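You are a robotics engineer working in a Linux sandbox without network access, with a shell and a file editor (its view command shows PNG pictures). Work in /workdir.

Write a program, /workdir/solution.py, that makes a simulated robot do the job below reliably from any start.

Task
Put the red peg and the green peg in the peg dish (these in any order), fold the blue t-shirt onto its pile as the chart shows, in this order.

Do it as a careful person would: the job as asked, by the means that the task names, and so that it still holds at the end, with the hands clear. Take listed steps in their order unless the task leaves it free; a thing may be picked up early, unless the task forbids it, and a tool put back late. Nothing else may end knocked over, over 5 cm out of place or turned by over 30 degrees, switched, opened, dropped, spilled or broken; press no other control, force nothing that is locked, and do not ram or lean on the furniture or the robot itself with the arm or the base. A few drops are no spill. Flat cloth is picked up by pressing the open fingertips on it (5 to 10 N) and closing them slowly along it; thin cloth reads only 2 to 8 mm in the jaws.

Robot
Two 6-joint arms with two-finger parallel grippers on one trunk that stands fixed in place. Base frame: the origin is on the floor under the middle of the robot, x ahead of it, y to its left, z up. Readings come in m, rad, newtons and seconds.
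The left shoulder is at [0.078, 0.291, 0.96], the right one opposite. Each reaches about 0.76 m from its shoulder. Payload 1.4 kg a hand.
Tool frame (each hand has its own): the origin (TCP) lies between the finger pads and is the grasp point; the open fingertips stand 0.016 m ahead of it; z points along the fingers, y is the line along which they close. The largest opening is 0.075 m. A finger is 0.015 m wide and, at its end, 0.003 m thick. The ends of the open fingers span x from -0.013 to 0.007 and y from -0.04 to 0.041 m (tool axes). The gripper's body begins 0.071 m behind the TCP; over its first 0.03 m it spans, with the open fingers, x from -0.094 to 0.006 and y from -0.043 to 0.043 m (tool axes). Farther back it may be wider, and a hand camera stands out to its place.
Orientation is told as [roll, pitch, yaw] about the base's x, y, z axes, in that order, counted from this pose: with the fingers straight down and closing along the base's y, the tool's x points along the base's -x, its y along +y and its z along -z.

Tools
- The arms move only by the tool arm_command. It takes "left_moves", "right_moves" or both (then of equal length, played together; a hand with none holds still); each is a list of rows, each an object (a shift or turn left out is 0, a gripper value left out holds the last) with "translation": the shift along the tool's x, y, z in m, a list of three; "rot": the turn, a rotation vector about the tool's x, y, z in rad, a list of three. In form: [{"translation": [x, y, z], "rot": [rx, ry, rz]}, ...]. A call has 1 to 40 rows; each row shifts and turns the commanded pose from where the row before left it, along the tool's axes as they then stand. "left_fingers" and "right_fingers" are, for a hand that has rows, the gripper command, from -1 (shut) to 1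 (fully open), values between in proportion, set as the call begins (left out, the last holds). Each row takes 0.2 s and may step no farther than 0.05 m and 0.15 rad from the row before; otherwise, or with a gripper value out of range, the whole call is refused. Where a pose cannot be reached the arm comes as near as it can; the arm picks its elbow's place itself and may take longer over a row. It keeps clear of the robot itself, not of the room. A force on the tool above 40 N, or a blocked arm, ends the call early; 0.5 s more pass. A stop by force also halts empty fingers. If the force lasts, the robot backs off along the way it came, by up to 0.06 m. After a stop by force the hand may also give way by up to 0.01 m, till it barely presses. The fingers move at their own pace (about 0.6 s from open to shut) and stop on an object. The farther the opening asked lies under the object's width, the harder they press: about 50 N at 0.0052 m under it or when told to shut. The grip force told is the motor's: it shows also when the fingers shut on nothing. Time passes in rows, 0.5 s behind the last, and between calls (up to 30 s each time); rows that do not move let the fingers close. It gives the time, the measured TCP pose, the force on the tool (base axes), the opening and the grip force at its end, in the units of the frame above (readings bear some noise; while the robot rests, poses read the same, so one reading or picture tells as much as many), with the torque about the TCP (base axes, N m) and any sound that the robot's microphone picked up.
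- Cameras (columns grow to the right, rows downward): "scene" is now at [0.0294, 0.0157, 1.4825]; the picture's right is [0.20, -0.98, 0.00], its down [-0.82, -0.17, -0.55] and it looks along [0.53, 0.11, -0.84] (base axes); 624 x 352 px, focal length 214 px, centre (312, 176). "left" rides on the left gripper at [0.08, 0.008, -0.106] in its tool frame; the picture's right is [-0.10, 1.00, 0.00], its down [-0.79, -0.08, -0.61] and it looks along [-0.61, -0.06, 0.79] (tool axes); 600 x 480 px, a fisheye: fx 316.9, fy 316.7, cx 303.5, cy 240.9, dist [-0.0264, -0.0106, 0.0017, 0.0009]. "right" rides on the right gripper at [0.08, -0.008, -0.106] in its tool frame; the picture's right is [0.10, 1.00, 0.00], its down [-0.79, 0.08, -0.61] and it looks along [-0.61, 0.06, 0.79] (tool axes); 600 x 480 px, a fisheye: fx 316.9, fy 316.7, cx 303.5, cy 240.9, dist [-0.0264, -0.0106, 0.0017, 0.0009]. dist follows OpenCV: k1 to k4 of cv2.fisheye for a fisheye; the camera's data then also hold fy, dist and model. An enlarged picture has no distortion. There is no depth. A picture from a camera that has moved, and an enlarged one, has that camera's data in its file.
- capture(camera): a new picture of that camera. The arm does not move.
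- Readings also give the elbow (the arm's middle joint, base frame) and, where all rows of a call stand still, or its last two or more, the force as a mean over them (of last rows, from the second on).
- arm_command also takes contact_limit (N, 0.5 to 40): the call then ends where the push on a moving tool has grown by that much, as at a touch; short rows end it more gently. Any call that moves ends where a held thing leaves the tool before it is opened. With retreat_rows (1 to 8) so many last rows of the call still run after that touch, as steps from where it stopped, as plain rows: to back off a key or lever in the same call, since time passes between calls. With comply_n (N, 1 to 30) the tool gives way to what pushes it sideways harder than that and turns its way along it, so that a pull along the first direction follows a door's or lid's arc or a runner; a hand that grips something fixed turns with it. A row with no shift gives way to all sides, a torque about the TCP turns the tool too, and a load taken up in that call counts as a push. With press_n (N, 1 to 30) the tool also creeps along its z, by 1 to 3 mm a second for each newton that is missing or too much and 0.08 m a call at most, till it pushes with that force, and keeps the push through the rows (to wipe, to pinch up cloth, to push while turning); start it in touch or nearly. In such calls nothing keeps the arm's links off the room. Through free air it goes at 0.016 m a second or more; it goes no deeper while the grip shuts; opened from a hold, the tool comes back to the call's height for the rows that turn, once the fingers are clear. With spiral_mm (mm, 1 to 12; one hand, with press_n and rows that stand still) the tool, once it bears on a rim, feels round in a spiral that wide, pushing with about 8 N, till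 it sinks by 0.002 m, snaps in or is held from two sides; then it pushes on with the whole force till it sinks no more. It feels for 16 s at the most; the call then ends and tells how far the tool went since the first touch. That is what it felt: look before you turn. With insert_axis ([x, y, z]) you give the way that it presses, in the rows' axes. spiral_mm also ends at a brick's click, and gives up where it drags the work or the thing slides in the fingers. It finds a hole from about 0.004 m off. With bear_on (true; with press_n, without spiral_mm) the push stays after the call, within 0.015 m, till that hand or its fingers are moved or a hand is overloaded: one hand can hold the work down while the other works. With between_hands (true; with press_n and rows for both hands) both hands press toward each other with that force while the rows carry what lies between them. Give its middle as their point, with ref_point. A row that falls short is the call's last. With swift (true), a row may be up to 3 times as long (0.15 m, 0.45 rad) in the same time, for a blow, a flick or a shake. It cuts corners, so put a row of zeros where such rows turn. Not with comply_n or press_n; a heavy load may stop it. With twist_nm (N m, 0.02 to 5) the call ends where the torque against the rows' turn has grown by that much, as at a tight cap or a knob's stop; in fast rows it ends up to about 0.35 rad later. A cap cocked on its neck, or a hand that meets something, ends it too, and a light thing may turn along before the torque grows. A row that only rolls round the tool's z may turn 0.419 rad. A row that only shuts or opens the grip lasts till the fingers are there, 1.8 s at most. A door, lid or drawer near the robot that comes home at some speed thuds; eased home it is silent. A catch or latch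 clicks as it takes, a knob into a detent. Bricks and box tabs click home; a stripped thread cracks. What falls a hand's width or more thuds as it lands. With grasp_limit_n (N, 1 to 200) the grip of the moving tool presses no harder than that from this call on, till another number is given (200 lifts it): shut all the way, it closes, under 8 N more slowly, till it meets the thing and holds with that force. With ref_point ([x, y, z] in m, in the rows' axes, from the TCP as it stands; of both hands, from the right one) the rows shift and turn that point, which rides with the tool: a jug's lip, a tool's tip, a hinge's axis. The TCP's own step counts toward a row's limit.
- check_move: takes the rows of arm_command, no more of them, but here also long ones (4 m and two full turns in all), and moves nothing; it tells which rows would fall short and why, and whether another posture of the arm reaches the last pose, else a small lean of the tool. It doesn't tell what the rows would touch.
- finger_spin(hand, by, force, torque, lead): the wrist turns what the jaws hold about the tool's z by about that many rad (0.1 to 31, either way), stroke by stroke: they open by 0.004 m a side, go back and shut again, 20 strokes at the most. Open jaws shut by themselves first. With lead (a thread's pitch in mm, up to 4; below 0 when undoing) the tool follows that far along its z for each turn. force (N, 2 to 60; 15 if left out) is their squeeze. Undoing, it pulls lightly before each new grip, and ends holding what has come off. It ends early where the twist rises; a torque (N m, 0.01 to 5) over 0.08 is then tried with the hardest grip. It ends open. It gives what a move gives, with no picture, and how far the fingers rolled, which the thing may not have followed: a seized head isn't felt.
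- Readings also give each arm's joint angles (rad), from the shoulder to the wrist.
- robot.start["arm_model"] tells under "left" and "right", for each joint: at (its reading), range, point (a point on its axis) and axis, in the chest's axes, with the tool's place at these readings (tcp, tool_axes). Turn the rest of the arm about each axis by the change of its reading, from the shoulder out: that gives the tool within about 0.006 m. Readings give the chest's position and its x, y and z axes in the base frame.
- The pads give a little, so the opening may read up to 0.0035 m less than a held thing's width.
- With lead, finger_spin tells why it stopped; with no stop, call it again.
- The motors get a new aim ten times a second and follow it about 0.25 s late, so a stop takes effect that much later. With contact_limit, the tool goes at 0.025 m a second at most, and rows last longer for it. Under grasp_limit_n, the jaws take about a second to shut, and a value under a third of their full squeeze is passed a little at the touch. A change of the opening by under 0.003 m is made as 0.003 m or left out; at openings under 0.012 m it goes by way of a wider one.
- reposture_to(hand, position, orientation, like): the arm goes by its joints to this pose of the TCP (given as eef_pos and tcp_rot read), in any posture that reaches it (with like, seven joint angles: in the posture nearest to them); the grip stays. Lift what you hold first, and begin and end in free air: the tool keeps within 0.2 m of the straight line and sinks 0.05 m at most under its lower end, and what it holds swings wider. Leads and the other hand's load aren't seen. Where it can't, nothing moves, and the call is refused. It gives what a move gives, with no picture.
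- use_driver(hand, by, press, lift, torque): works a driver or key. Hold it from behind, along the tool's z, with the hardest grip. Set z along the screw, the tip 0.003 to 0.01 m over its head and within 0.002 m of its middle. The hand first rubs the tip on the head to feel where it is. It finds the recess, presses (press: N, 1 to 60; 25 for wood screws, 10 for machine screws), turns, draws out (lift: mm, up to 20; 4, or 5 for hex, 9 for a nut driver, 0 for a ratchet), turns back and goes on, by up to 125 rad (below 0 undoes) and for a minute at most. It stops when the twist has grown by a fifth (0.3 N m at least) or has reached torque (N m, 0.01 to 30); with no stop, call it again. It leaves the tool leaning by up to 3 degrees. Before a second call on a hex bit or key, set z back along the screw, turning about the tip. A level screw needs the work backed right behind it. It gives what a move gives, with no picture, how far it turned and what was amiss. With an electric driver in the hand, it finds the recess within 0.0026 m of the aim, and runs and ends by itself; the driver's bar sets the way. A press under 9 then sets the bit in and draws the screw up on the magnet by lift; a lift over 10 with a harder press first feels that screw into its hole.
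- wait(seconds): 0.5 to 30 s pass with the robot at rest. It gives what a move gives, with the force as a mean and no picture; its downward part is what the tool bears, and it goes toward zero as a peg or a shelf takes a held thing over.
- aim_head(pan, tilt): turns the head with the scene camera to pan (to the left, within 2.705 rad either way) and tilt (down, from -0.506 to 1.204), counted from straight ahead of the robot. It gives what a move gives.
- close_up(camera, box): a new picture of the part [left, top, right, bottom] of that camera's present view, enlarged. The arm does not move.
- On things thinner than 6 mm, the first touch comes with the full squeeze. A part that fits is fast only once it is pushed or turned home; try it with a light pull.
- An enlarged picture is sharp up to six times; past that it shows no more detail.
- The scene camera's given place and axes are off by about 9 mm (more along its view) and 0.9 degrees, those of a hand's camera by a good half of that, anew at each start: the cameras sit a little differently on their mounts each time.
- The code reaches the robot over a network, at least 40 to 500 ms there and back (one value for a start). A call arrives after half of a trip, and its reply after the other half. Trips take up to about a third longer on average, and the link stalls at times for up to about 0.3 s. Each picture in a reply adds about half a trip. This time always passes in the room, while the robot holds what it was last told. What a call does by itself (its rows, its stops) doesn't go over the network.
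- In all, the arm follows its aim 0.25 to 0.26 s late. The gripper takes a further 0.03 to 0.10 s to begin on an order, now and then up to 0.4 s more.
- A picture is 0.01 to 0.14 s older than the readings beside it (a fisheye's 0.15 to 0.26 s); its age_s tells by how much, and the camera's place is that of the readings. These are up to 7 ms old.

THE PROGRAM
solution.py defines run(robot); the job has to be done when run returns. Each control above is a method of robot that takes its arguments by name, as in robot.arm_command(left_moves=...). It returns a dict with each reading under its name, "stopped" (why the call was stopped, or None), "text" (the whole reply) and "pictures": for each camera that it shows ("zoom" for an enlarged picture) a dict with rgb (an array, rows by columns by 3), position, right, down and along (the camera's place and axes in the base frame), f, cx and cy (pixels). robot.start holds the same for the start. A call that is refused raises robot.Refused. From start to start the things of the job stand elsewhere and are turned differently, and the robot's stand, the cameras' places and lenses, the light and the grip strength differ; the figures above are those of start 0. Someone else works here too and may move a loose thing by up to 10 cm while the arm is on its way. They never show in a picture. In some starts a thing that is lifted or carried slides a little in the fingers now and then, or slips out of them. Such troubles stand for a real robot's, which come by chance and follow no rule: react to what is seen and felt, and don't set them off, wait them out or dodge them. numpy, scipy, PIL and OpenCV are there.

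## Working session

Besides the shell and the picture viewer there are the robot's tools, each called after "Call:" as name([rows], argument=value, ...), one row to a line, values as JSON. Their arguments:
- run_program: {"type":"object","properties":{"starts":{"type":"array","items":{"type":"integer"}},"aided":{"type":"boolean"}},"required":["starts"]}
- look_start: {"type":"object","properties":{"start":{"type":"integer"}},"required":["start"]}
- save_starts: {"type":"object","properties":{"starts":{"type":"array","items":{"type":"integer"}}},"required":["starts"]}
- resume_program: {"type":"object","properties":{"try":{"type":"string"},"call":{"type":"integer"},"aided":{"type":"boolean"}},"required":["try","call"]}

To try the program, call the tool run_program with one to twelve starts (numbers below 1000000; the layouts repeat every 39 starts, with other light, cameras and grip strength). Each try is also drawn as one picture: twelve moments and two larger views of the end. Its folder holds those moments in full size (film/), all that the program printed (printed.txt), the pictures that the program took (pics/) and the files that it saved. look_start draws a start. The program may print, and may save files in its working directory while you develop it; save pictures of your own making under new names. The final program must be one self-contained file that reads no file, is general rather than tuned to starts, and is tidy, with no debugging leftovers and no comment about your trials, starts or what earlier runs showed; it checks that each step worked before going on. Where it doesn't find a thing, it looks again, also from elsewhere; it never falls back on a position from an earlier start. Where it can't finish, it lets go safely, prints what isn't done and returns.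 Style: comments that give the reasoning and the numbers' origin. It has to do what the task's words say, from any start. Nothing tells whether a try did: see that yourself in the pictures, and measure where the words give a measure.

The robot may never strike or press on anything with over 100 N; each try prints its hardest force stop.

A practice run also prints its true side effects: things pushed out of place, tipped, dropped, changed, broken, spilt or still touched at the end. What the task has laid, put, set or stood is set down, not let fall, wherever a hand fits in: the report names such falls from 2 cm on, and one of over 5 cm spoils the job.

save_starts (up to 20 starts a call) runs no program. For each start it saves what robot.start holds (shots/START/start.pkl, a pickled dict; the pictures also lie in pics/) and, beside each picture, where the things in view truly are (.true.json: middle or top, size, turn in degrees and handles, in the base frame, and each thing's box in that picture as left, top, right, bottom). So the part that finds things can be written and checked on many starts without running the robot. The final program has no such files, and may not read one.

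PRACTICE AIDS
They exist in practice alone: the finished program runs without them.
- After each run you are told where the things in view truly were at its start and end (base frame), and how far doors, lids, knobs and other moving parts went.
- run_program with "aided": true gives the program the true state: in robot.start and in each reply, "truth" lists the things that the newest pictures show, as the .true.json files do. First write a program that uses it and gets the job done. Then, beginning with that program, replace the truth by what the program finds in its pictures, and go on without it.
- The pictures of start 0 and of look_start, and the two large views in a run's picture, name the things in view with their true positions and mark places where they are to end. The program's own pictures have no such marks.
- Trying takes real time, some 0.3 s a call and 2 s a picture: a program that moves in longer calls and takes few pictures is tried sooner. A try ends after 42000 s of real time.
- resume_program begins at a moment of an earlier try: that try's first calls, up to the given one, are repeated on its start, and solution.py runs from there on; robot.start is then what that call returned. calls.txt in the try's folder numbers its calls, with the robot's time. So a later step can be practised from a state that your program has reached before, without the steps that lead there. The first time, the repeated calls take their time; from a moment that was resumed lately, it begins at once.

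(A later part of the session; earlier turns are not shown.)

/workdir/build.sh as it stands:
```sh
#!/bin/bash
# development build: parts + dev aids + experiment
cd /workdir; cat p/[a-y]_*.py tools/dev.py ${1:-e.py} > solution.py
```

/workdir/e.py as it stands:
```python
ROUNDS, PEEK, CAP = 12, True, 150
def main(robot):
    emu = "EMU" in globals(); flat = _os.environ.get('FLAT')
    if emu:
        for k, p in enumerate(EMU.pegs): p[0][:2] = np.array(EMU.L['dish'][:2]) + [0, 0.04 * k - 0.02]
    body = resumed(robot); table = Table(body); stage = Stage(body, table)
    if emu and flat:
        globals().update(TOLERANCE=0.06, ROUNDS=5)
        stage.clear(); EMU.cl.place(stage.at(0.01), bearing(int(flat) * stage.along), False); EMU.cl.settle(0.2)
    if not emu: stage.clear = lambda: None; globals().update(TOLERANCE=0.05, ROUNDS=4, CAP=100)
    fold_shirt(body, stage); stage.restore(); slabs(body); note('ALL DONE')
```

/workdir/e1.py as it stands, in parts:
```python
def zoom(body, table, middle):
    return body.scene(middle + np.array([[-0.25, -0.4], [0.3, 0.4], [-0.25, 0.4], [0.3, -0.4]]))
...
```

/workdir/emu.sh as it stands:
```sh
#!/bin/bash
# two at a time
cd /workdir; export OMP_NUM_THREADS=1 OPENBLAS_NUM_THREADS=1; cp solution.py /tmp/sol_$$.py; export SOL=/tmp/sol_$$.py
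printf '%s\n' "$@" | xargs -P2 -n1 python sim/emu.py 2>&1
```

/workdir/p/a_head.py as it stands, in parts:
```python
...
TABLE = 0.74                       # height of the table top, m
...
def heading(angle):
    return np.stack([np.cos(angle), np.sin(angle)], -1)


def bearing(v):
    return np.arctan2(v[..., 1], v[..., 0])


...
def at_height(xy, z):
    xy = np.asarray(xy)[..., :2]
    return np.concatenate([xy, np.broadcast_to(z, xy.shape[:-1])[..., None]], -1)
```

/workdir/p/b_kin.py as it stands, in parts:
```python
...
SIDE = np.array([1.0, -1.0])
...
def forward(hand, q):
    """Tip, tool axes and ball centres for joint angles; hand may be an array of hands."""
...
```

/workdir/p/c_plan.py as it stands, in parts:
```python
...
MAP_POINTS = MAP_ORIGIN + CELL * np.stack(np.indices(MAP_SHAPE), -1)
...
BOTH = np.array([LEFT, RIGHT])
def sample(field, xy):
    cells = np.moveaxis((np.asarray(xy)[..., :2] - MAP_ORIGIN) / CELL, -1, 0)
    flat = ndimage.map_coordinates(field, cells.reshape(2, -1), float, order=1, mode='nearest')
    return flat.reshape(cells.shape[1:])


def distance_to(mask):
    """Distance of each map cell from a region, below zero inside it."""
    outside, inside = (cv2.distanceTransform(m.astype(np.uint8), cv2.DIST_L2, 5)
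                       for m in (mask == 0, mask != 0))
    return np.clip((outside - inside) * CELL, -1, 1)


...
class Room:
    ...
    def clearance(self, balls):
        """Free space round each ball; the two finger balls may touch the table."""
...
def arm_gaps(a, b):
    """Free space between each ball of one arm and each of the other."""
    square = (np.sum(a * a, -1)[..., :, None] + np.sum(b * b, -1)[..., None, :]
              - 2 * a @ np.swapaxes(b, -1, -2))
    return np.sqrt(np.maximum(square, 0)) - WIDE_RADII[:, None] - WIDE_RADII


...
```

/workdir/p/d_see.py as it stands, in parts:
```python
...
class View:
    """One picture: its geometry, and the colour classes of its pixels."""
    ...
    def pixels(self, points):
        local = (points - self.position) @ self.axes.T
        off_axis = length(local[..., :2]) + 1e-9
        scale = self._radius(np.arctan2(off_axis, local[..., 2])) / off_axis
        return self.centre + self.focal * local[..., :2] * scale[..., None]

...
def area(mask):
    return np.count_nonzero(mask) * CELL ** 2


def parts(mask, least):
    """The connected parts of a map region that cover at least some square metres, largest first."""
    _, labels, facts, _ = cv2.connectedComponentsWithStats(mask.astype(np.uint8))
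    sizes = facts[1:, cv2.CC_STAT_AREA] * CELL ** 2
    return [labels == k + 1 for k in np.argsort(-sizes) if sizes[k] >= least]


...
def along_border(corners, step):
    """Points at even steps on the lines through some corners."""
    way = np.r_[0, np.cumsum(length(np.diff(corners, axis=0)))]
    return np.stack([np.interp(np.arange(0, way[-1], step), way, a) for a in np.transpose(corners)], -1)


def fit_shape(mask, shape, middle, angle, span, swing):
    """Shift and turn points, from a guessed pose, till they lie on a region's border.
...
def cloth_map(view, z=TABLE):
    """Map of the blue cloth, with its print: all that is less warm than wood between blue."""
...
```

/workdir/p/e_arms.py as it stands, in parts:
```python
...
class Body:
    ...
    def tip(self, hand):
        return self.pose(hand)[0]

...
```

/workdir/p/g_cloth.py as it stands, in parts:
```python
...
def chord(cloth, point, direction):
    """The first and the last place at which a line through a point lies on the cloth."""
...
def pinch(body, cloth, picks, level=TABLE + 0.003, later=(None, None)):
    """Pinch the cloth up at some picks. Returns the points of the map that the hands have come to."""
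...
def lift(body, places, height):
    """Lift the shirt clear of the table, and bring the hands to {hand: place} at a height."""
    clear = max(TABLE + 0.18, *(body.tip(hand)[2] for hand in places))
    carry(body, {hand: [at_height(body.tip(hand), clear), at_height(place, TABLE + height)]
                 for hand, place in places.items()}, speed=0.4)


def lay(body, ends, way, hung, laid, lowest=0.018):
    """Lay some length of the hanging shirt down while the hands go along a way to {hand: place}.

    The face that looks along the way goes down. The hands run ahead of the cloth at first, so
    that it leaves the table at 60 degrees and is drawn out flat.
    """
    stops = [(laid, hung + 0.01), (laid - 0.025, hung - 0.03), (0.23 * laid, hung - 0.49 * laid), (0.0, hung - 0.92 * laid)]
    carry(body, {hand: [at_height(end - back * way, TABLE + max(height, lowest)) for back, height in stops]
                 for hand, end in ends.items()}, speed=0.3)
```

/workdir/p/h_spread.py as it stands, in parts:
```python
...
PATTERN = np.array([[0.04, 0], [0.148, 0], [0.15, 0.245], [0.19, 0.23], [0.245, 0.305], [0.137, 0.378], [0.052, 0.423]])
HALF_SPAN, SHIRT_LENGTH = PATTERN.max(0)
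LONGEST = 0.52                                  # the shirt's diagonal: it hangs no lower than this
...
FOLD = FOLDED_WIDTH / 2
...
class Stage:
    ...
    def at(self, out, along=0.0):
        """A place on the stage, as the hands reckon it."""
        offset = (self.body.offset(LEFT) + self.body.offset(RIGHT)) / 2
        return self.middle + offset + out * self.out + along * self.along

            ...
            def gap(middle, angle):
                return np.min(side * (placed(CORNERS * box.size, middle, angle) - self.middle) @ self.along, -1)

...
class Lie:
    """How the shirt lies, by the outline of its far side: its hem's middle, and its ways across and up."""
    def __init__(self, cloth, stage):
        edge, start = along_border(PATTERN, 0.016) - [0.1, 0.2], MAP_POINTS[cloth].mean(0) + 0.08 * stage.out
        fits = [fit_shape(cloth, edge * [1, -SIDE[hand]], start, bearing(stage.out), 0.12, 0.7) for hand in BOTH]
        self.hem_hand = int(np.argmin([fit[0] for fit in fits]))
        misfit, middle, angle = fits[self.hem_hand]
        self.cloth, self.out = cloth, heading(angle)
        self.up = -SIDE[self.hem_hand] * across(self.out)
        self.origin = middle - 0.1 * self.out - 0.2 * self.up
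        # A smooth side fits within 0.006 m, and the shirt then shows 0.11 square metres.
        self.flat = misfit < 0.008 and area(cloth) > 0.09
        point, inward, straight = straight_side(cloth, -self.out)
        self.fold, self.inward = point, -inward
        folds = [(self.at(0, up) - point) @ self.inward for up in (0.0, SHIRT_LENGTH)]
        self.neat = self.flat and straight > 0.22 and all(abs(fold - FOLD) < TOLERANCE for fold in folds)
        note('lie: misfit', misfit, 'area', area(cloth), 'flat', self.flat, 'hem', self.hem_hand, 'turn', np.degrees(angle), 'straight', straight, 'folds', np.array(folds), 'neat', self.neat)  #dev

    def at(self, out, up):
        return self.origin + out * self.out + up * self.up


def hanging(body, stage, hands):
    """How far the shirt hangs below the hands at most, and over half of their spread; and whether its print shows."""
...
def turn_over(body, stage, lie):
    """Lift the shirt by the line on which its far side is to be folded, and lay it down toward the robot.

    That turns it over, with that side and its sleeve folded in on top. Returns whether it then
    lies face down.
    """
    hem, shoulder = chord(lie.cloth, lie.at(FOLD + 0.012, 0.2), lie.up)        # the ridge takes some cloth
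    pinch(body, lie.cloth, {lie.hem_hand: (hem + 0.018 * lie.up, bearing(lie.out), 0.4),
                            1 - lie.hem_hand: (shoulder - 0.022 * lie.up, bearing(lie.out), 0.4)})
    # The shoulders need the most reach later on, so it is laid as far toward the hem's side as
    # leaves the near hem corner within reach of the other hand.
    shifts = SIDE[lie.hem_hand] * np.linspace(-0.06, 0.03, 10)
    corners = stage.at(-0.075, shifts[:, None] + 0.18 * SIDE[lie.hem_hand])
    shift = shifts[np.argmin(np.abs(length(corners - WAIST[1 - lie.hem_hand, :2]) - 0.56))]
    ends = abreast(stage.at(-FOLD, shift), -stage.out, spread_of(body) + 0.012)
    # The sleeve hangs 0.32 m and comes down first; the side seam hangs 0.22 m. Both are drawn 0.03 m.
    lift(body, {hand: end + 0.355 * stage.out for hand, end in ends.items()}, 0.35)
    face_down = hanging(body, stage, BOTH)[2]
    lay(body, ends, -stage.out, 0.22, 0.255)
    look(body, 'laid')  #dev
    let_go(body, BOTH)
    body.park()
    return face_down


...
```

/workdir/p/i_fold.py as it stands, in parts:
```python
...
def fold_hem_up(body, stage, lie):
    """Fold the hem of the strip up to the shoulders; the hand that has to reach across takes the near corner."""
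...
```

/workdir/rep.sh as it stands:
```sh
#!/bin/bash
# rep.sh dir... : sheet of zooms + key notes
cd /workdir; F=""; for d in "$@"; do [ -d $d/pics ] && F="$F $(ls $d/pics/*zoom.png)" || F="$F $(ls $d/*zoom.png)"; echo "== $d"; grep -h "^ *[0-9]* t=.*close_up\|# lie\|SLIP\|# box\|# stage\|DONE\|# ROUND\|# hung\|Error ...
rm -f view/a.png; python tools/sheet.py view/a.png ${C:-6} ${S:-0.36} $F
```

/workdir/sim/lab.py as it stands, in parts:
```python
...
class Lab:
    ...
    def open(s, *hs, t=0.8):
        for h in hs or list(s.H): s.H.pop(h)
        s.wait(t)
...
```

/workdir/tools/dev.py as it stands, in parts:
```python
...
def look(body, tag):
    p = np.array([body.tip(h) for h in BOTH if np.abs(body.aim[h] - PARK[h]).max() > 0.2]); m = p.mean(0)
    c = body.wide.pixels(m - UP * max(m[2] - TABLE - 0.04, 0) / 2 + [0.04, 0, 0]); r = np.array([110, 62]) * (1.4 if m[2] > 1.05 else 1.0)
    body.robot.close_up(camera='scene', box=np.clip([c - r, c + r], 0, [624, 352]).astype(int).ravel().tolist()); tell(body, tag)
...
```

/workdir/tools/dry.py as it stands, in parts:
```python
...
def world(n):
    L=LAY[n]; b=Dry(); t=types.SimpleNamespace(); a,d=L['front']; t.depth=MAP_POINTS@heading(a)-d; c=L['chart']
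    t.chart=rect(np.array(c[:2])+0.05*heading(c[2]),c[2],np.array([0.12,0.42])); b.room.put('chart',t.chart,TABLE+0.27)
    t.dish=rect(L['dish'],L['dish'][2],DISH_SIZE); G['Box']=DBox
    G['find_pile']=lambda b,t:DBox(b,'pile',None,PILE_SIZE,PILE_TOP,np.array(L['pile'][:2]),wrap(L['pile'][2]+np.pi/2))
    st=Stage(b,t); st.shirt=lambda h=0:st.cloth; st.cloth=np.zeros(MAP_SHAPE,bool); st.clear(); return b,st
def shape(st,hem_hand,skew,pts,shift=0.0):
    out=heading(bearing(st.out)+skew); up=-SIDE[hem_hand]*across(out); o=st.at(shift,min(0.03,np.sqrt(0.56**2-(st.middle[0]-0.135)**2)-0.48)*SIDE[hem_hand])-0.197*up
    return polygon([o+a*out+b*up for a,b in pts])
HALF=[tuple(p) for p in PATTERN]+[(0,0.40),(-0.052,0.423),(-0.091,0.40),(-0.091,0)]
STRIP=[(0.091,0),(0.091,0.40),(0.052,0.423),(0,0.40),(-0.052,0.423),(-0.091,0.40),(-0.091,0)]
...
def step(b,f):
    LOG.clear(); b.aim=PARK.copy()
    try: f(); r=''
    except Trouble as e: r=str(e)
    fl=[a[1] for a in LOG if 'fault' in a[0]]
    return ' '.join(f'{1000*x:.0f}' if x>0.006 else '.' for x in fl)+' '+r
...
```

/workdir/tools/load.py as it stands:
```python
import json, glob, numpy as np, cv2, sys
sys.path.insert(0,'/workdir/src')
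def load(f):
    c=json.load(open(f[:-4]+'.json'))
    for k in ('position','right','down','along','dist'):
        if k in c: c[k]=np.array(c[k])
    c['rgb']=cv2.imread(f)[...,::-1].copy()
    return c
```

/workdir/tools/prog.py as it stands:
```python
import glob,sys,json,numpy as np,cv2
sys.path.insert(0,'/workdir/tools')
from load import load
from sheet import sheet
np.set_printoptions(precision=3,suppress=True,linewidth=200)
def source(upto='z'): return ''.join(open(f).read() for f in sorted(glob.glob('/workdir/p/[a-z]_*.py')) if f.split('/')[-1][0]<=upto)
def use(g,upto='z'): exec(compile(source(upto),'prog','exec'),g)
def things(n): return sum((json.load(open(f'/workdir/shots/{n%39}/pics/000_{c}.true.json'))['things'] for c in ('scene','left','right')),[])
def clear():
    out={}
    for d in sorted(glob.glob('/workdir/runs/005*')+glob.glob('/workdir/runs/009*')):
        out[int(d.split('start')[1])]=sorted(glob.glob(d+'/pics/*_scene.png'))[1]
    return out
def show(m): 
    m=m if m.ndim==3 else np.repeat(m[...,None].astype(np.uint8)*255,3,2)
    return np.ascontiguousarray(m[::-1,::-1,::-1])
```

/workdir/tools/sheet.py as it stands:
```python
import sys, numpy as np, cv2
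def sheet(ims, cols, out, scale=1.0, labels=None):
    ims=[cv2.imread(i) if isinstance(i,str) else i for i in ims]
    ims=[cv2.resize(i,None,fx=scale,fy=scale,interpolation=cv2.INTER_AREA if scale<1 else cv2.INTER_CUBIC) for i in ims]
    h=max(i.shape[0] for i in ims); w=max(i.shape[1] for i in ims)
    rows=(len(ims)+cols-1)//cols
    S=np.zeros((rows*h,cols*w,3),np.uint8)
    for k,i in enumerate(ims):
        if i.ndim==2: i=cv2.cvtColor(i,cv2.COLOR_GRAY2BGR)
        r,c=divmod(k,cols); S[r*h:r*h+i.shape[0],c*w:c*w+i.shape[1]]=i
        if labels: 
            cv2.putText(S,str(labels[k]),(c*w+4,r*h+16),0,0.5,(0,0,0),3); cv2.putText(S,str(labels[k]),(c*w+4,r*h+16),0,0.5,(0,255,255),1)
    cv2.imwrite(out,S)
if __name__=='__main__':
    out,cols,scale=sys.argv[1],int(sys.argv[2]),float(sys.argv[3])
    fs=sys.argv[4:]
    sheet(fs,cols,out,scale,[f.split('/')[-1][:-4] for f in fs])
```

```bash
cd /workdir && python - <<'E'
s=open('p/h_spread.py').read()
a=s.index("        edge, start = along_border(PATTERN"); b=s.index("        self.cloth, self.out = cloth")
s=s[:a]+'''        edge, start = along_border(PATTERN, 0.016) - [0.1, 0.2], MAP_POINTS[cloth].mean(0) + 0.08 * stage.out
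        fits = [fit_shape(cloth, edge * [1, -SIDE[hand]], start, bearing(stage.out), 0.12, 0.7) for hand in BOTH]
        # The outer half of the sleeve does not count in the end; it does no harm if that lies tucked in.
        fits = [fit_shape(cloth, edge[edge[:, 0] < 0.08] * [1, -SIDE[hand]], *fits[hand][1:], 0.012, 0.12) for hand in BOTH]
        self.hem_hand = int(np.argmin([fit[0] for fit in fits]))
        misfit, middle, angle = fits[self.hem_hand]
'''+s[b:]
s=s.replace("""    hem, shoulder = chord(lie.cloth, lie.at(FOLD + 0.012, 0.2), lie.up)        # the ridge takes some cloth
    pinch(body, lie.cloth, {lie.hem_hand: (hem + 0.018 * lie.up, bearing(lie.out), 0.4),
""","""    hem, shoulder = chord(lie.cloth, lie.at(FOLD - 0.003, 0.2), lie.up)
    hem = chord(lie.cloth, hem + 0.018 * lie.up, lie.out)[1] - (HALF_BODY - FOLD + 0.005) * lie.out
    pinch(body, lie.cloth, {lie.hem_hand: (hem, bearing(lie.out), 0.4),
""")
s=s.replace("HALF_SPAN, SHIRT_LENGTH = PATTERN.max(0)","HALF_BODY, SHIRT_LENGTH = PATTERN[2, 0], PATTERN[-1, 1]")
a=s.index("    # The sleeve hangs 0.32"); b=s.index("    look(body, 'laid')")
s=s[:a]+'''    # The sleeve hangs 0.34 m, curled toward the robot, and is brushed out over the table first,
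    # from as far out as the chart allows. The side seam hangs 0.245 m, and is drawn 0.03 m.
    far = min(0.385, *(sample(distance_to(stage.table.chart), end + 0.25 * stage.out) + 0.235 for end in ends.values()))
    lift(body, {hand: end + far * stage.out for hand, end in ends.items()}, 0.365)
    face_down = hanging(body, stage, BOTH)[2]
    lay(body, ends, -stage.out, 0.245, 0.275, first=[(far - 0.01, 0.325), (0.29, 0.3)])
'''+s[b:]
open('p/h_spread.py','w').write(s)
s=open('p/g_cloth.py').read()
s=s.replace("def lay(body, ends, way, hung, laid, lowest=0.018):","def lay(body, ends, way, hung, laid, lowest=0.018, first=()):")
s=s.replace("drawn out flat.\n","drawn out flat. Each stop, also of those that\n    come first, is a distance from the end and a height.\n")
s=s.replace("stops = [(laid, hung + 0.01),","stops = [*first, (laid, hung + 0.01),")
open('p/g_cloth.py','w').write(s)
E
cat > tools/lies.py <<'E'
import sys,glob,time,types; sys.path.insert(0,'/workdir/tools')
import prog,numpy as np,cv2
from load import load
G=globals(); prog.use(G,'h'); L=[]
def note(*a): L.append(a)
F=sys.argv[1:] or [f'runs/012_start{n}/pics/{k:03d}_zoom.png' for n,k in ((2,78),(2,125),(5,92),(13,102),(15,102),(19,120),(19,136),(20,74),(20,92),(20,120))]+sorted(glob.glob('runs/016_start19/pics/*zoom.png'))[-3:]+sorted(glob.glob('runs/021_start19/pics/*zoom.png'))[:1]+[f'runs/023_start19/pics/{k}_zoom.png' for k in (150,169,189,209)]
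ims=[]
for f in F:
    v=View(load(f)); ps=parts(cloth_map(v,TABLE+0.003),0.004); m=ps[0]; l=Lie(m,types.SimpleNamespace(out=heading(0.0))); a=L[-1]
    im=v.rgb[...,::-1].copy(); P=v.pixels(at_height(l.at(*PATTERN.T[...,None]),TABLE+0.003)); cv2.polylines(im,[np.round(P).astype(np.int32)],False,(0,0,255),2)
    im=cv2.resize(im[:,70:554],(220,160),interpolation=cv2.INTER_AREA); cv2.putText(im,f'{f[5:8]}:{f[-12:-9]} {a[1]*1000:.1f} A{area(m):.3f}',(2,12),0,0.45,(0,0,0),1); cv2.putText(im,f'{a[9]:.0f} {a[13].round(3)}',(2,26),0,0.45,(0,0,0),1); ims.append(im)
ims+=[ims[0]*0]*(-len(ims)%6); cv2.imwrite('view/a.png',np.vstack([np.hstack(ims[k:k+6]) for k in range(0,len(ims),6)]))
E
python tools/lies.py
```

```text
(no output)
```

View /workdir/view/a.png

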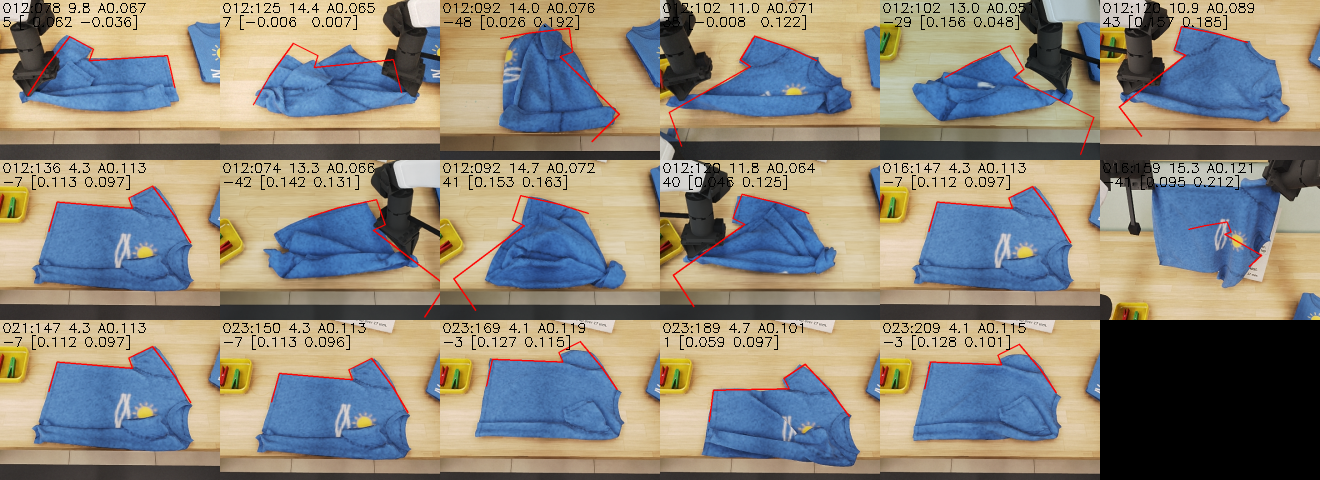

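```bash
cd /workdir && sed -i 's/# A smooth side fits within 0.006 m/# A smooth side fits within 0.005 m/; s/misfit < 0.008 and/misfit < 0.007 and/' p/h_spread.py && sed -i 's/ROUNDS=4, CAP=100/ROUNDS=3, CAP=100/' e.py && ./build.sh && FLAT=-1 TB=300 EMU="dict(kc=30,Lb=.009,yld=4)" ./emu.sh 19 12; grep -h "# lie\|# box\|SLIP\|DONE" /tmp/emu/19/log.txt /tmp/emu/12/log.txt
```

```text
12 t=155 awake 38 calls 129 real 44 [(54.2, 'arms meet'), (146.0, 'out of reach')] pegs [20, 20] 
19 t=132 awake 40 calls 114 real 45 [(42.6, 'arms meet')] pegs [20, 20] 
   # lie: misfit 0.0036 area 0.1317 flat True hem 0 turn 0.8594 straight 0.256 folds [0.146 0.157] neat False
   # lie: misfit 0.0036 area 0.0982 flat True hem 0 turn 0.0286 straight 0.384 folds [0.064 0.081] neat True
   # box [0.38  0.016] -98.5657 size 0.1929 0.4114 fill 0.9533 widths [0.216 0.186 0.174 0.171 0.165]
   # box [ 0.378 -0.086] -93.4091 size 0.2079 0.2198 fill 0.9702 widths [0.191 0.203 0.216 0.217 0.175]
   # ALL DONE
   # lie: misfit 0.0029 area 0.1343 flat True hem 0 turn 1.3751 straight 0.242 folds [0.142 0.158] neat False
   # lie: misfit 0.003 area 0.0907 flat True hem 0 turn 3.3518 straight 0.408 folds [0.042 0.069] neat True
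   # box [0.4   0.024] -102.1181 size 0.1904 0.4076 fill 0.9876 widths [0.193 0.202 0.182 0.179 0.183]
   # box [ 0.387 -0.071] -102.691 size 0.2153 0.2195 fill 0.9789 widths [0.206 0.221 0.218 0.212 0.192]
   # ALL DONE
```

Call:
resume_program(try="012_start19", call=115, aided=true)

```text
start 19: the program ran to its end; ended at 290 s after 108 calls; force stops 0; side effects: gw tee is still touched; picture: runs/024_start19/film.png
truly, at the start (base frame, m): peg middle [0.386, 0.204, 0.748], turned 125.0 degrees; peg dish top [0.48, 0.33, 0.744], turned -90.0 degrees; peg middle [0.357, -0.207, 0.748], turned -14.0 degrees; blue t-shirt middle [0.456, 0.001, 0.766], its own corners (two of the hem, then the upper outer ends) [[0.471, -0.011, 0.741], [0.458, 0.055, 0.741], [0.45, 0.096, 0.745], [0.494, -0.09, 0.741]], the middle of its top edge [0.495, 0.11, 0.741], 24% lying open; folded blue t-shirt middle [0.475, -0.41, 0.771], turned -120.0 degrees; folded blue t-shirt middle [0.479, -0.418, 0.75], turned -122.0 degrees; peg dish middle [0.48, 0.33, 0.755], turned -90.0 degrees
truly, at the end (base frame, m): peg middle [0.481, 0.352, 0.752], turned -178.0 degrees; peg dish top [0.48, 0.33, 0.744], turned -90.0 degrees; peg middle [0.471, 0.309, 0.752], turned 3.0 degrees; blue t-shirt middle [0.287, 0.032, 0.767], its own corners (two of the hem, then the upper outer ends) [[0.288, 0.033, 0.742], [0.274, -0.111, 0.742], [0.292, 0.035, 0.762], [0.319, -0.019, 0.751]], the middle of its top edge [0.276, -0.066, 0.742], 20% lying open; peg dish middle [0.48, 0.33, 0.755], turned -90.0 degrees; folded blue t-shirt middle [0.475, -0.41, 0.771], turned -120.0 degrees; folded blue t-shirt middle [0.479, -0.418, 0.75], turned -122.0 degrees
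```

```bash
cd /workdir; C=4 S=0.52 ./rep.sh runs/024_start19; tail -3 runs/024_start19/log.txt | cut -c1-200
```

```text
== runs/024_start19
  5|  6|  7|stage [0.38 0.  ] -0.0 cost 0.0243|  8|lie: misfit 0.0043 area 0.1126 flat True hem 0 turn -6.5031 straight 0.378 folds [0.113 0.096] neat True|hung 0.278 median 0.202 low quarter 0.138 sun 51 spread 0.3663| 18| 20| 26|lie: misfit 0.005 area 0.1124 flat True hem 0 turn -2.4637 straight 0.394 folds [0.106 0.095] neat True| 35| 43|box [0.368 0.016] -94.1826 size 0.1674 0.4314 fill 0.9956 widths [0.172 0.172 0.168 0.161 0.158]| 53| 63|box [ 0.296 -0.072] -102.204 size 0.0513 0.1676 fill 0.9001 widths [0.057 0.05  0.044 0.035 0.048]|SLIP the hem is not folded up neatly| 70|lie: misfit 0.0154 area 0.035 flat False hem 1 turn 21.1994 straight 0.052 folds [-0.035  0.041] neat False|ROUND [np.int64(1)] area 0.035|SLIP the cloth is not in the fingers| 83|lie: misfit 0.0131 area 0.0363 flat False hem 0 turn -2.1772 straight 0.15 folds [0.026 0.048] neat False|ROUND [np.int64(1)] area 0.0363|hung 0.234 median 0.194 low quarter 0.146 sun 0 spread 0.0| 91| 93|ROUND [np.int64(0)] area 0.0331|hung 0.154 median 0.06 low quarter 0.0 sun 0 spread 0.2332|102|    raise Trouble('the shirt could not be spread out')|<run_path>.Trouble: the shirt could not be spread out|

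    raise Trouble('the shirt could not be spread out')
<run_path>.Trouble: the shirt could not be spread out
```

View /workdir/view/a.png

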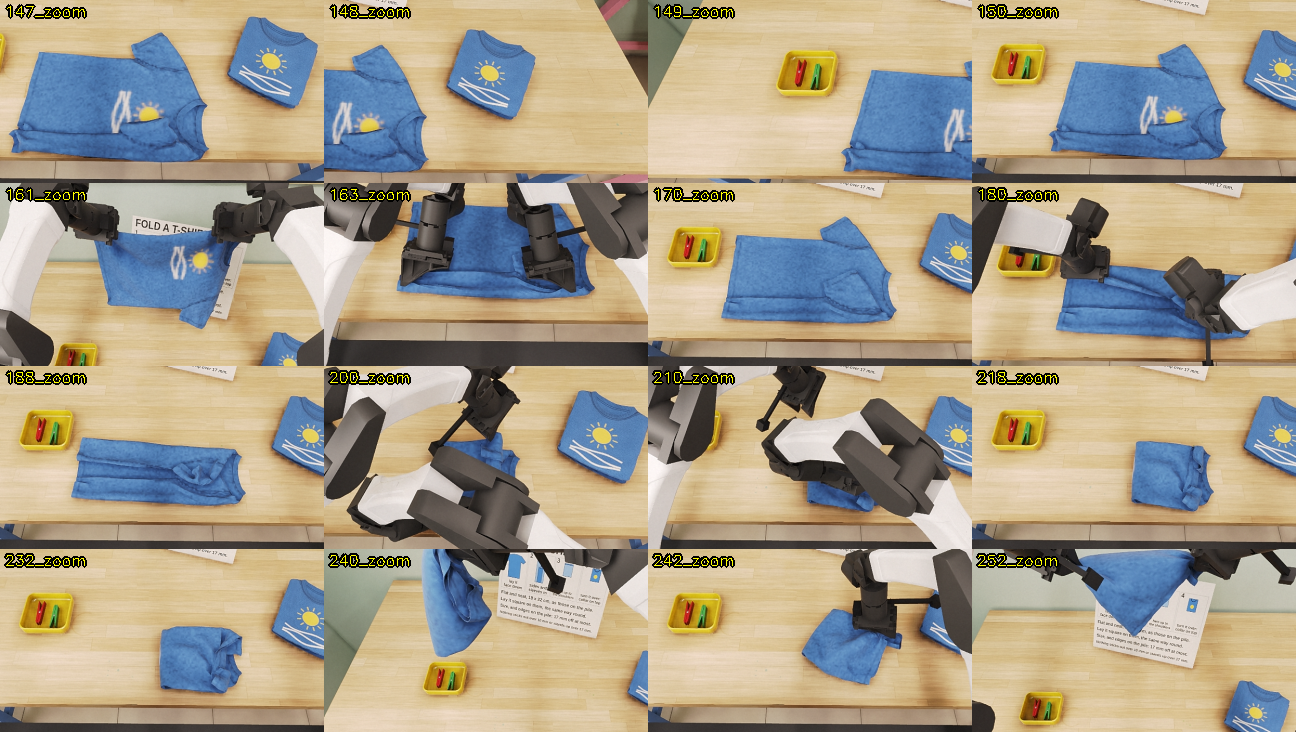

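```bash
cd /workdir && sed -n '/^ 43 /,/^ 70 /p' runs/024_start19/log.txt | grep -v "capture\|mount" | cut -c1-420; d=runs/024_start19/pics; rm -f view/a.png; python tools/sheet.py view/a.png 2 1.05 $d/170_zoom.png $d/188_zoom.png $d/200_zoom.png $d/218_zoom.png
```

```text
 43 t=None cpu 0.0 real 1 close_up camera=scene box=[186, 130, 436, 266]
   # TRUE seen {'own_corners': [[0.341, 0.226, 0.747], [0.403, 0.234, 0.759], [0.366, -0.097, 0.756], [0.409, -0.118, 0.754]], 'neck': [0.359, -0.195, 0.742], 'lies_open': 0.48, 'top_z': 0.774, 'size': None, 'centre': [0.359, 0.003, 0.748], 'yaw': None} tips [0.162 0.468 1.027] [ 0.163 -0.47   1.028]
   # box [0.368 0.016] -94.1826 size 0.1674 0.4314 fill 0.9956 widths [0.172 0.172 0.168 0.161 0.158]
   # transit fault 0.0005
 44 t=215.0 cpu 0.2 real 7 arm_command right_moves=12 right_fingers=0.07 left_moves=12 left_fingers=0.07 swift=True
      l p=[0.444 0.216 0.837] F=[-3.9, 1.5, 0.3] w=0.0403
      r p=[0.294 0.221 0.836] F=[-1.1, -2.7, 0.8] w=0.04
   # lag mm [-8.  5.  9.] [ 2.  2. 11.] mrad [-17.  12.  11. -14.  -4.  -5.] [  8.  18.  16. -25.   1. -14.]
   # shift [-0.004  0.009] misfit 0.0326
   # hover 1 [0.313 0.215] closing 126.743 tilt 0.45
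   # shift [-0.011 -0.002] misfit 0.022
   # hover 0 [0.452 0.215] closing 44.8919 tilt 0.0
   # press fault 0.0031
 47 t=218.5 cpu 0.1 real 37 arm_command right_moves=9 left_moves=9
      l p=[0.445 0.216 0.76 ] F=[0.3, 0.0, 5.0] w=0.0403
      r p=[0.297 0.221 0.763] F=[-2.5, -5.2, 6.2] w=0.0396
   # lag mm [12. 35. 46.] [16.  3. 21.] mrad [-13.  56.  44.  37. -25.  -1.] [  9.  36.  35. -29. -19.   1.]
 48 t=219.8 cpu 0.0 real 39 arm_command right_moves=3 right_fingers=-1.0 left_moves=3 left_fingers=-1.0
      l p=[0.441 0.215 0.759] F=[-2.5, 0.2, 4.9] w=0.003
      r p=[0.303 0.214 0.763] F=[-1.7, -3.2, 8.9] w=0.0037
   # lag mm [18. 27. 45.] [12.  3. 20.] mrad [ -7.  55.  48.  17. -54.   3.] [  8.  34.  35. -42. -15.   1.]
   # lead fault 0.0109
 51 t=225.6 cpu 0.1 real 208 arm_command left_moves=23 right_moves=23
      l p=[ 0.418 -0.124  0.841] F=[-4.0, 3.9, -0.4] w=0.003
      r p=[ 0.274 -0.095  0.82 ] F=[1.1, 0.5, 0.9] w=0.0033
      !! left hand out of reach, approached as far as the arm can: row 21 (row 21: the arm would meet the other arm; short by 0.014 m and 0.035 rad)
 52 t=226.6 cpu 0.0 real 29 reposture_to hand=left position=[0.4184, -0.1244, 0.8413] orientation=[-0.248, -0.483, -0.735]
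   # lag mm [-3.  2. -0.] [ 4. 29. 38.] mrad [ -0.   2.  -1. -13.   5.   2.] [ -46. -122.  288. -363.  -54. -145.]
 53 t=None cpu 0.0 real 10 close_up camera=scene box=[237, 134, 457, 258]
   # TRUE folded {'own_corners': [[0.305, -0.095, 0.798], [0.392, -0.097, 0.828], [0.368, -0.087, 0.753], [0.412, -0.109, 0.753]], 'neck': [0.361, -0.186, 0.742], 'lies_open': 0.23, 'top_z': 0.839, 'size': None, 'centre': [0.355, -0.08, 0.764], 'yaw': None} tips [ 0.418 -0.13   0.827] [ 0.281 -0.107  0.812]
 56 t=229.0 cpu 0.0 real 44 arm_command left_moves=3 left_fingers=0.07 right_moves=3 right_fingers=0.07
      l p=[ 0.415 -0.122  0.84 ] F=[-0.9, 0.8, 1.0] w=0.04
      r p=[ 0.274 -0.096  0.819] F=[0.1, -1.0, 0.2] w=0.0403
   # lag mm [-3.  2. -1.] [ 3. 28. 37.] mrad [ -0.   3.  -5. -10.   5.   2.] [ -46. -126.  285. -360.  -53. -145.]
   # lead fault 0.0061
 57 t=229.9 cpu 0.0 real 23 arm_command left_moves=3 right_moves=3
      l p=[ 0.415 -0.121  0.841] F=[2.5, -2.5, 0.1] w=0.04
      r p=[ 0.273 -0.096  0.824] F=[0.0, -2.8, 2.5] w=0.0403
      !! right hand out of reach, approached as far as the arm can: row 1 (row 1: joint 4 at its end (1 is at the shoulder); short by 0.027 m and 0.087 rad)
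 58 t=230.9 cpu 0.0 real 13 reposture_to hand=right position=[0.2733, -0.0962, 0.8239] orientation=[-0.819, 0.811, 1.063]
   # lag mm [  0.  -0. -59.] [0. 0. 0.] mrad [  -3. -108.  -21.   72.   -6.   14.] [-0.  0.  1. -0.  0. -0.]
   # transit fault -0.0
 61 t=232.8 cpu 0.0 real 11 arm_command left_moves=10 right_moves=10 swift=True
      l p=[0.494 0.02  0.836] F=[6.1, -3.7, -0.1] w=0.04
      r p=[ 0.305 -0.141  0.863] F=[1.3, 2.5, 0.3] w=0.0403
      !! right hand out of reach, approached as far as the arm can: row 2 (row 2: the arm would meet the other arm; short by 0.025 m and 0.14 rad)
 62 t=233.7 cpu 0.0 real 2 reposture_to hand=right position=[0.3053, -0.1409, 0.8634] orientation=[-0.728, 0.66, 0.859]
   # lag mm [ 337. -456. -204.] [ 0. -1. -0.] mrad [-1549. -1132.   599.   737.   204.   -13.] [ 2. -2. -1. -0. -1.  0.]
 63 t=None cpu 0.0 real 2 close_up camera=scene box=[186, 130, 436, 266]
   # TRUE seen {'own_corners': [[0.308, -0.12, 0.784], [0.366, -0.146, 0.793], [0.366, -0.086, 0.753], [0.412, -0.109, 0.752]], 'neck': [0.361, -0.186, 0.742], 'lies_open': 0.24, 'top_z': 0.795, 'size': None, 'centre': [0.352, -0.083, 0.755], 'yaw': None} tips [0.497 0.014 0.821] [ 0.309 -0.154  0.854]
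   # box [ 0.296 -0.072] -102.204 size 0.0513 0.1676 fill 0.9001 widths [0.057 0.05  0.044 0.035 0.048]
   # SLIP the hem is not folded up neatly
 64 t=235.5 cpu 0.1 real 5 arm_command left_moves=3 left_fingers=0.07 right_moves=3 right_fingers=0.07
      l p=[0.49  0.02  0.834] F=[-0.4, -0.3, -1.1] w=0.04
      r p=[ 0.306 -0.142  0.863] F=[-0.8, -1.5, 0.3] w=0.0403
   # lag mm [ 333. -455. -204.] [ 0. -1. -0.] mrad [-1551. -1133.   601.   721.   204.   -14.] [ 2. -1. -2.  1. -1.  0.]
   # lead fault 0.0043
 65 t=236.8 cpu 0.0 real 5 arm_command left_moves=16 right_moves=16
      l p=[ 0.496 -0.096  0.859] F=[-1.8, 0.7, -0.8] w=0.04
      r p=[ 0.306 -0.142  0.863] F=[0.9, 2.1, -0.4] w=0.0403
      !! left hand out of reach, approached as far as the arm can: row 3 (row 3: the arm would meet the other arm; short by 0.028 m and 0.07 rad)
 66 t=237.8 cpu 0.0 real 4 reposture_to hand=left position=[0.4959, -0.0956, 0.8592] orientation=[-0.166, -0.501, -0.826]
   # lag mm [ 1. -0.  3.] [  0.   3. -49.] mrad [  1. -19.  49. -27.  -1.  -1.] [  11. -214.   92.   -6.   12.  -85.]
   # transit fault 0.0
 69 t=241.5 cpu 0.0 real 45 arm_command left_moves=11 right_moves=11 swift=True
      l p=[0.16  0.469 1.043] F=[1.2, 1.0, 3.3] w=0.04
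      r p=[ 0.145 -0.447  1.019] F=[1.1, -0.9, 2.8] w=0.0403
   # lag mm [-1. -0.  3.] [-16.  21. -20.] mrad [ -5.   2.  11. -10. -10.   1.] [ -53.  169. -192.   72.  -95. -113.]
 70 t=None cpu 0.0 real 2 close_up camera=scene box=[186, 130, 436, 266]
```

View /workdir/view/a.png

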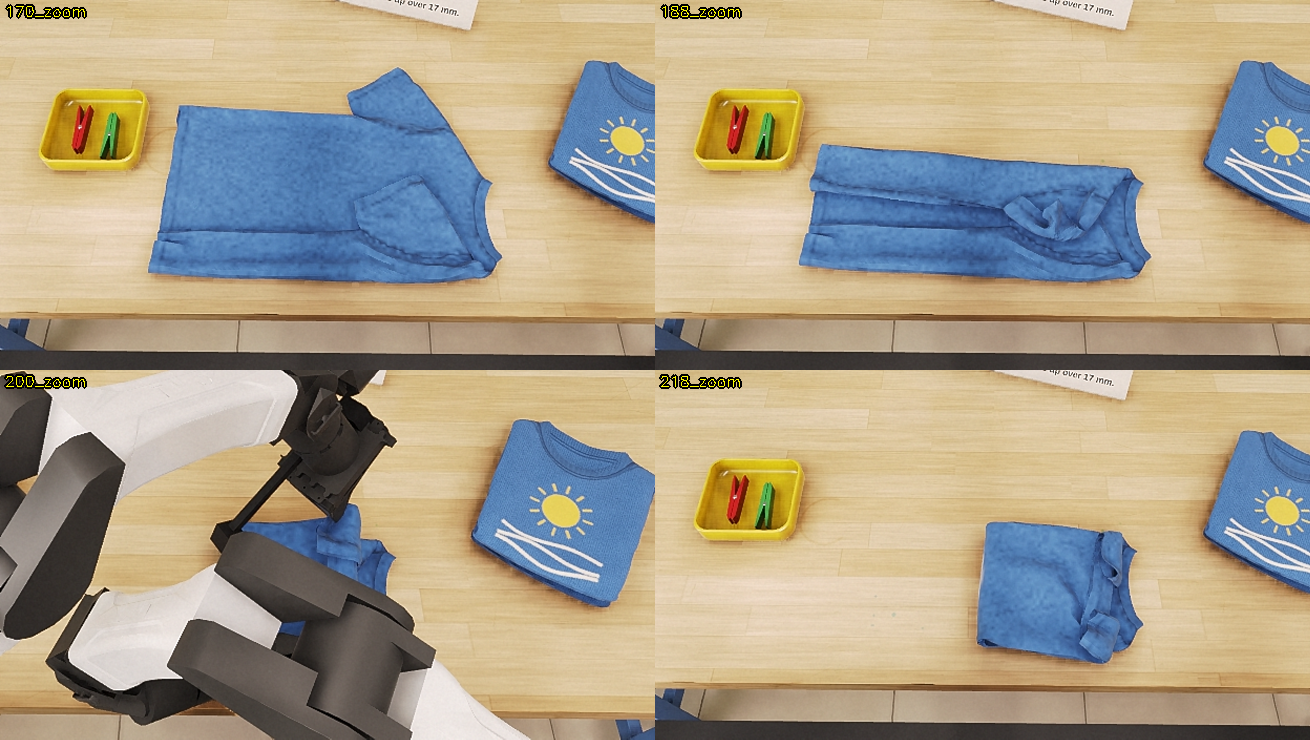

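```bash
cd /workdir && cat > /tmp/h.py <<'E'
import sys; sys.path.insert(0,'/workdir/tools')
from dry import *
for n,hem,skew,sh in ((19,0,-0.07,-0.012),(19,0,0,0),(19,1,0.07,0),(6,0,0,0)):
    b,st=world(n); lie=Lie(shape(st,hem,skew,HALF),st); st.cloth=shape(st,hem,skew,STRIP,sh); print(step(b,lambda:fold_hem_up(b,st,lie)))
    P=b.paths[-3]; tip,ax,B=forward(BOTH,P); gap=arm_gaps(B[:,0],B[:,1])
    for k in range(0,len(P),3): print(k,tip[k,0],(-ax[k,0,:2,2]).round(2),round(float(np.degrees(bearing(ax[k,0,:,0])))),'|',tip[k,1],(-ax[k,1,:2,2]).round(2),round(float(np.degrees(bearing(ax[k,1,:,0])))),'gap',gap[k].min().round(3),np.unravel_index(gap[k].argmin(),gap[k].shape)[0],np.unravel_index(gap[k].argmin(),gap[k].shape)[1],'free',b.room.clearance(B[k])[:,2:].min(1).round(3),P[k,1-hem].round(1))
E
python /tmp/h.py
```

```text
. . 17 29 . 
0 [0.455 0.2   0.744] [-0.06  0.05] 138 | [0.308 0.207 0.746] [-0.36 -0.24] -146 gap 0.016 14 17 free [0.036 0.026] [1.2 1.1 0.9 0.7 1.8 0.5]
3 [0.454 0.19  0.79 ] [-0.08  0.05] 138 | [0.307 0.197 0.79 ] [-0.36 -0.29] -147 gap 0.012 14 17 free [0.083 0.012] [1.1 1.  1.1 0.6 1.8 0.5]
6 [0.453 0.166 0.83 ] [-0.11  0.03] 138 | [0.306 0.173 0.828] [-0.35 -0.33] -147 gap 0.012 14 17 free [0.123 0.012] [1.1 0.8 1.3 0.6 1.7 0.5]
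9 [0.45  0.125 0.857] [-0.15  0.05] 138 | [0.302 0.132 0.855] [-0.34 -0.35] -147 gap 0.012 15 10 free [0.151 0.012] [1.1 0.6 1.5 0.5 1.7 0.4]
12 [0.446 0.063 0.866] [-0.21  0.05] 136 | [0.297 0.072 0.864] [-0.34 -0.35] -149 gap 0.012 11 4 free [0.16  0.012] [1.  0.4 1.8 0.5 1.7 0.4]
15 [ 0.442 -0.015  0.866] [-0.26  0.13] 136 | [ 0.29  -0.004  0.864] [-0.34 -0.29] -149 gap 0.012 10 3 free [0.161 0.012] [0.9 0.2 2.  0.5 1.7 0.3]
18 [ 0.44  -0.076  0.844] [-0.27  0.3 ] 136 | [ 0.284 -0.067  0.844] [-0.35 -0.07] -131 gap 0.012 16 10 free [0.139 0.011] [0.9 0.2 2.1 0.6 1.8 0.1]
21 [ 0.437 -0.117  0.813] [-0.18  0.48] 142 | [ 0.283 -0.112  0.797] [-0.42  0.49] -112 gap 0.011 15 17 free [0.106 0.01 ] [ 1.1  0.7  1.8  0.9  2.2 -0.1]
24 [ 0.437 -0.139  0.771] [-0.18  0.47] 131 | [ 0.286 -0.131  0.751] [-0.53  0.63] -138 gap 0.011 14 16 free [0.065 0.009] [1.1 0.9 1.8 0.9 2.4 0.6]
. . 7 . . 
0 [0.456 0.204 0.744] [-0.06  0.05] 142 | [0.307 0.203 0.746] [-0.36 -0.24] -146 gap 0.019 11 4 free [0.036 0.025] [1.2 1.1 1.  0.6 1.8 0.5]
3 [0.456 0.193 0.789] [-0.09  0.04] 142 | [0.307 0.193 0.79 ] [-0.35 -0.27] -146 gap 0.012 14 17 free [0.083 0.012] [1.1 1.  1.1 0.6 1.8 0.5]
6 [0.456 0.17  0.829] [-0.12  0.05] 142 | [0.306 0.169 0.829] [-0.35 -0.3 ] -147 gap 0.012 14 17 free [0.122 0.012] [1.1 0.8 1.3 0.6 1.8 0.5]
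9 [0.456 0.129 0.856] [-0.18  0.09] 142 | [0.306 0.128 0.855] [-0.33 -0.3 ] -147 gap 0.012 15 10 free [0.15  0.017] [1.1 0.6 1.5 0.6 1.7 0.4]
12 [0.457 0.068 0.864] [-0.24  0.11] 139 | [0.305 0.067 0.865] [-0.32 -0.29] -148 gap 0.012 16 10 free [0.159 0.024] [1.  0.4 1.7 0.6 1.7 0.4]
15 [ 0.459 -0.008  0.865] [-0.28  0.2 ] 136 | [ 0.304 -0.009  0.865] [-0.36 -0.18] -146 gap 0.012 10 3 free [0.161 0.022] [0.9 0.3 1.9 0.6 1.8 0.3]
18 [ 0.459 -0.069  0.846] [-0.29  0.42] 135 | [ 0.301 -0.074  0.838] [-0.59  0.46] -118 gap 0.011 14 17 free [0.14  0.011] [1.2 0.7 1.7 1.  2.4 0.1]
21 [ 0.461 -0.113  0.809] [-0.23  0.48] 139 | [ 0.3   -0.116  0.804] [-0.47  0.57] -116 gap 0.011 15 16 free [0.102 0.019] [ 1.1  0.8  1.7  1.   2.3 -0. ]
24 [ 0.461 -0.132  0.771] [-0.23  0.49] 138 | [ 0.299 -0.135  0.766] [-0.48  0.64] -122 gap 0.011 15 16 free [0.064 0.011] [1.1 0.9 1.7 1.  2.4 0.1]
. . 34 . . 
0 [ 0.319 -0.208  0.746] [-0.36  0.24] 146 | [ 0.467 -0.199  0.744] [-0.11 -0.1 ] -139 gap 0.013 17 15 free [0.034 0.038] [1.1 1.2 0.9 0.7 1.8 0.5]
3 [ 0.318 -0.198  0.79 ] [-0.39  0.26] 146 | [ 0.467 -0.189  0.79 ] [-0.13 -0.12] -139 gap 0.012 17 14 free [0.02  0.084] [1.1 1.  1.  0.7 1.8 0.5]
6 [ 0.316 -0.173  0.829] [-0.4   0.27] 146 | [ 0.466 -0.166  0.829] [-0.15 -0.16] -139 gap 0.012 17 15 free [0.017 0.124] [1.1 0.9 1.2 0.7 1.8 0.5]
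9 [ 0.313 -0.133  0.856] [-0.33  0.26] 146 | [ 0.463 -0.124  0.859] [-0.24 -0.16] -136 gap -0.0 17 15 free [0.026 0.155] [1.1 0.7 1.3 0.7 1.7 0.4]
12 [ 0.309 -0.072  0.866] [-0.33  0.24] 146 | [ 0.458 -0.063  0.871] [-0.29 -0.22] -132 gap 0.002 10 16 free [0.029 0.166] [1.  0.5 1.6 0.6 1.7 0.4]
15 [0.3   0.003 0.867] [-0.42 -0.07] 142 | [0.453 0.015 0.868] [-0.35 -0.28] -135 gap -0.022 17 15 free [0.025 0.163] [1.  0.5 1.7 0.8 2.  0.4]
18 [0.297 0.077 0.824] [-0.31 -0.63] 109 | [0.448 0.066 0.858] [-0.29 -0.52] -145 gap 0.009 6 11 free [0.042 0.15 ] [ 1.1  1.   1.4  1.4  2.2 -0.2]
21 [0.291 0.117 0.797] [-0.18 -0.77] 116 | [0.449 0.111 0.817] [-0.22 -0.58] -139 gap 0.01 15 15 free [0.031 0.108] [ 1.   1.1  1.3  1.5  2.2 -0.1]
24 [0.287 0.132 0.768] [-0.18 -0.75] 116 | [0.444 0.126 0.787] [-0.16 -0.56] -145 gap 0.005 15 15 free [0.006 0.078] [ 1.   1.1  1.4  1.3  2.2 -0.1]
. . . . . 
0 [0.476 0.194 0.744] [-0.06  0.04] 146 | [0.326 0.193 0.746] [-0.37 -0.26] -146 gap 0.016 14 17 free [0.036 0.041] [1.1 1.1 1.1 0.6 1.8 0.5]
3 [0.476 0.183 0.789] [-0.08  0.03] 146 | [0.326 0.182 0.79 ] [-0.37 -0.29] -147 gap 0.012 14 17 free [0.082 0.03 ] [1.1 0.9 1.2 0.6 1.8 0.5]
6 [0.476 0.159 0.829] [-0.12  0.01] 145 | [0.326 0.159 0.828] [-0.36 -0.32] -148 gap 0.012 14 17 free [0.122 0.03 ] [1.1 0.8 1.3 0.6 1.7 0.4]
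9 [0.477 0.119 0.855] [-0.16  0.02] 145 | [0.326 0.118 0.855] [-0.37 -0.35] -149 gap 0.012 15 10 free [0.149 0.03 ] [1.  0.6 1.6 0.5 1.7 0.4]
12 [0.477 0.057 0.864] [-0.22  0.03] 143 | [0.325 0.057 0.864] [-0.34 -0.37] -149 gap 0.012 11 4 free [0.158 0.035] [0.9 0.4 1.8 0.4 1.6 0.3]
15 [ 0.478 -0.019  0.865] [-0.3   0.09] 143 | [ 0.324 -0.02   0.864] [-0.34 -0.37] -150 gap 0.012 10 3 free [0.16  0.034] [0.8 0.2 2.1 0.4 1.5 0.2]
18 [ 0.479 -0.081  0.843] [-0.34  0.2 ] 144 | [ 0.323 -0.082  0.842] [-0.38 -0.29] -149 gap 0.012 10 3 free [0.138 0.023] [0.7 0.1 2.3 0.3 1.6 0.1]
21 [ 0.481 -0.125  0.808] [-0.4   0.25] 142 | [ 0.32  -0.126  0.806] [-0.5  -0.17] -143 gap 0.012 10 3 free [0.102 0.012] [0.7 0.1 2.5 0.  1.8 0. ]
24 [ 0.481 -0.145  0.768] [-0.39  0.31] 143 | [ 0.32  -0.147  0.766] [-0.43 -0.18] -130 gap 0.012 10 3 free [0.063 0.03 ] [ 0.6  0.2  2.5 -0.1  1.7 -0.2]
```

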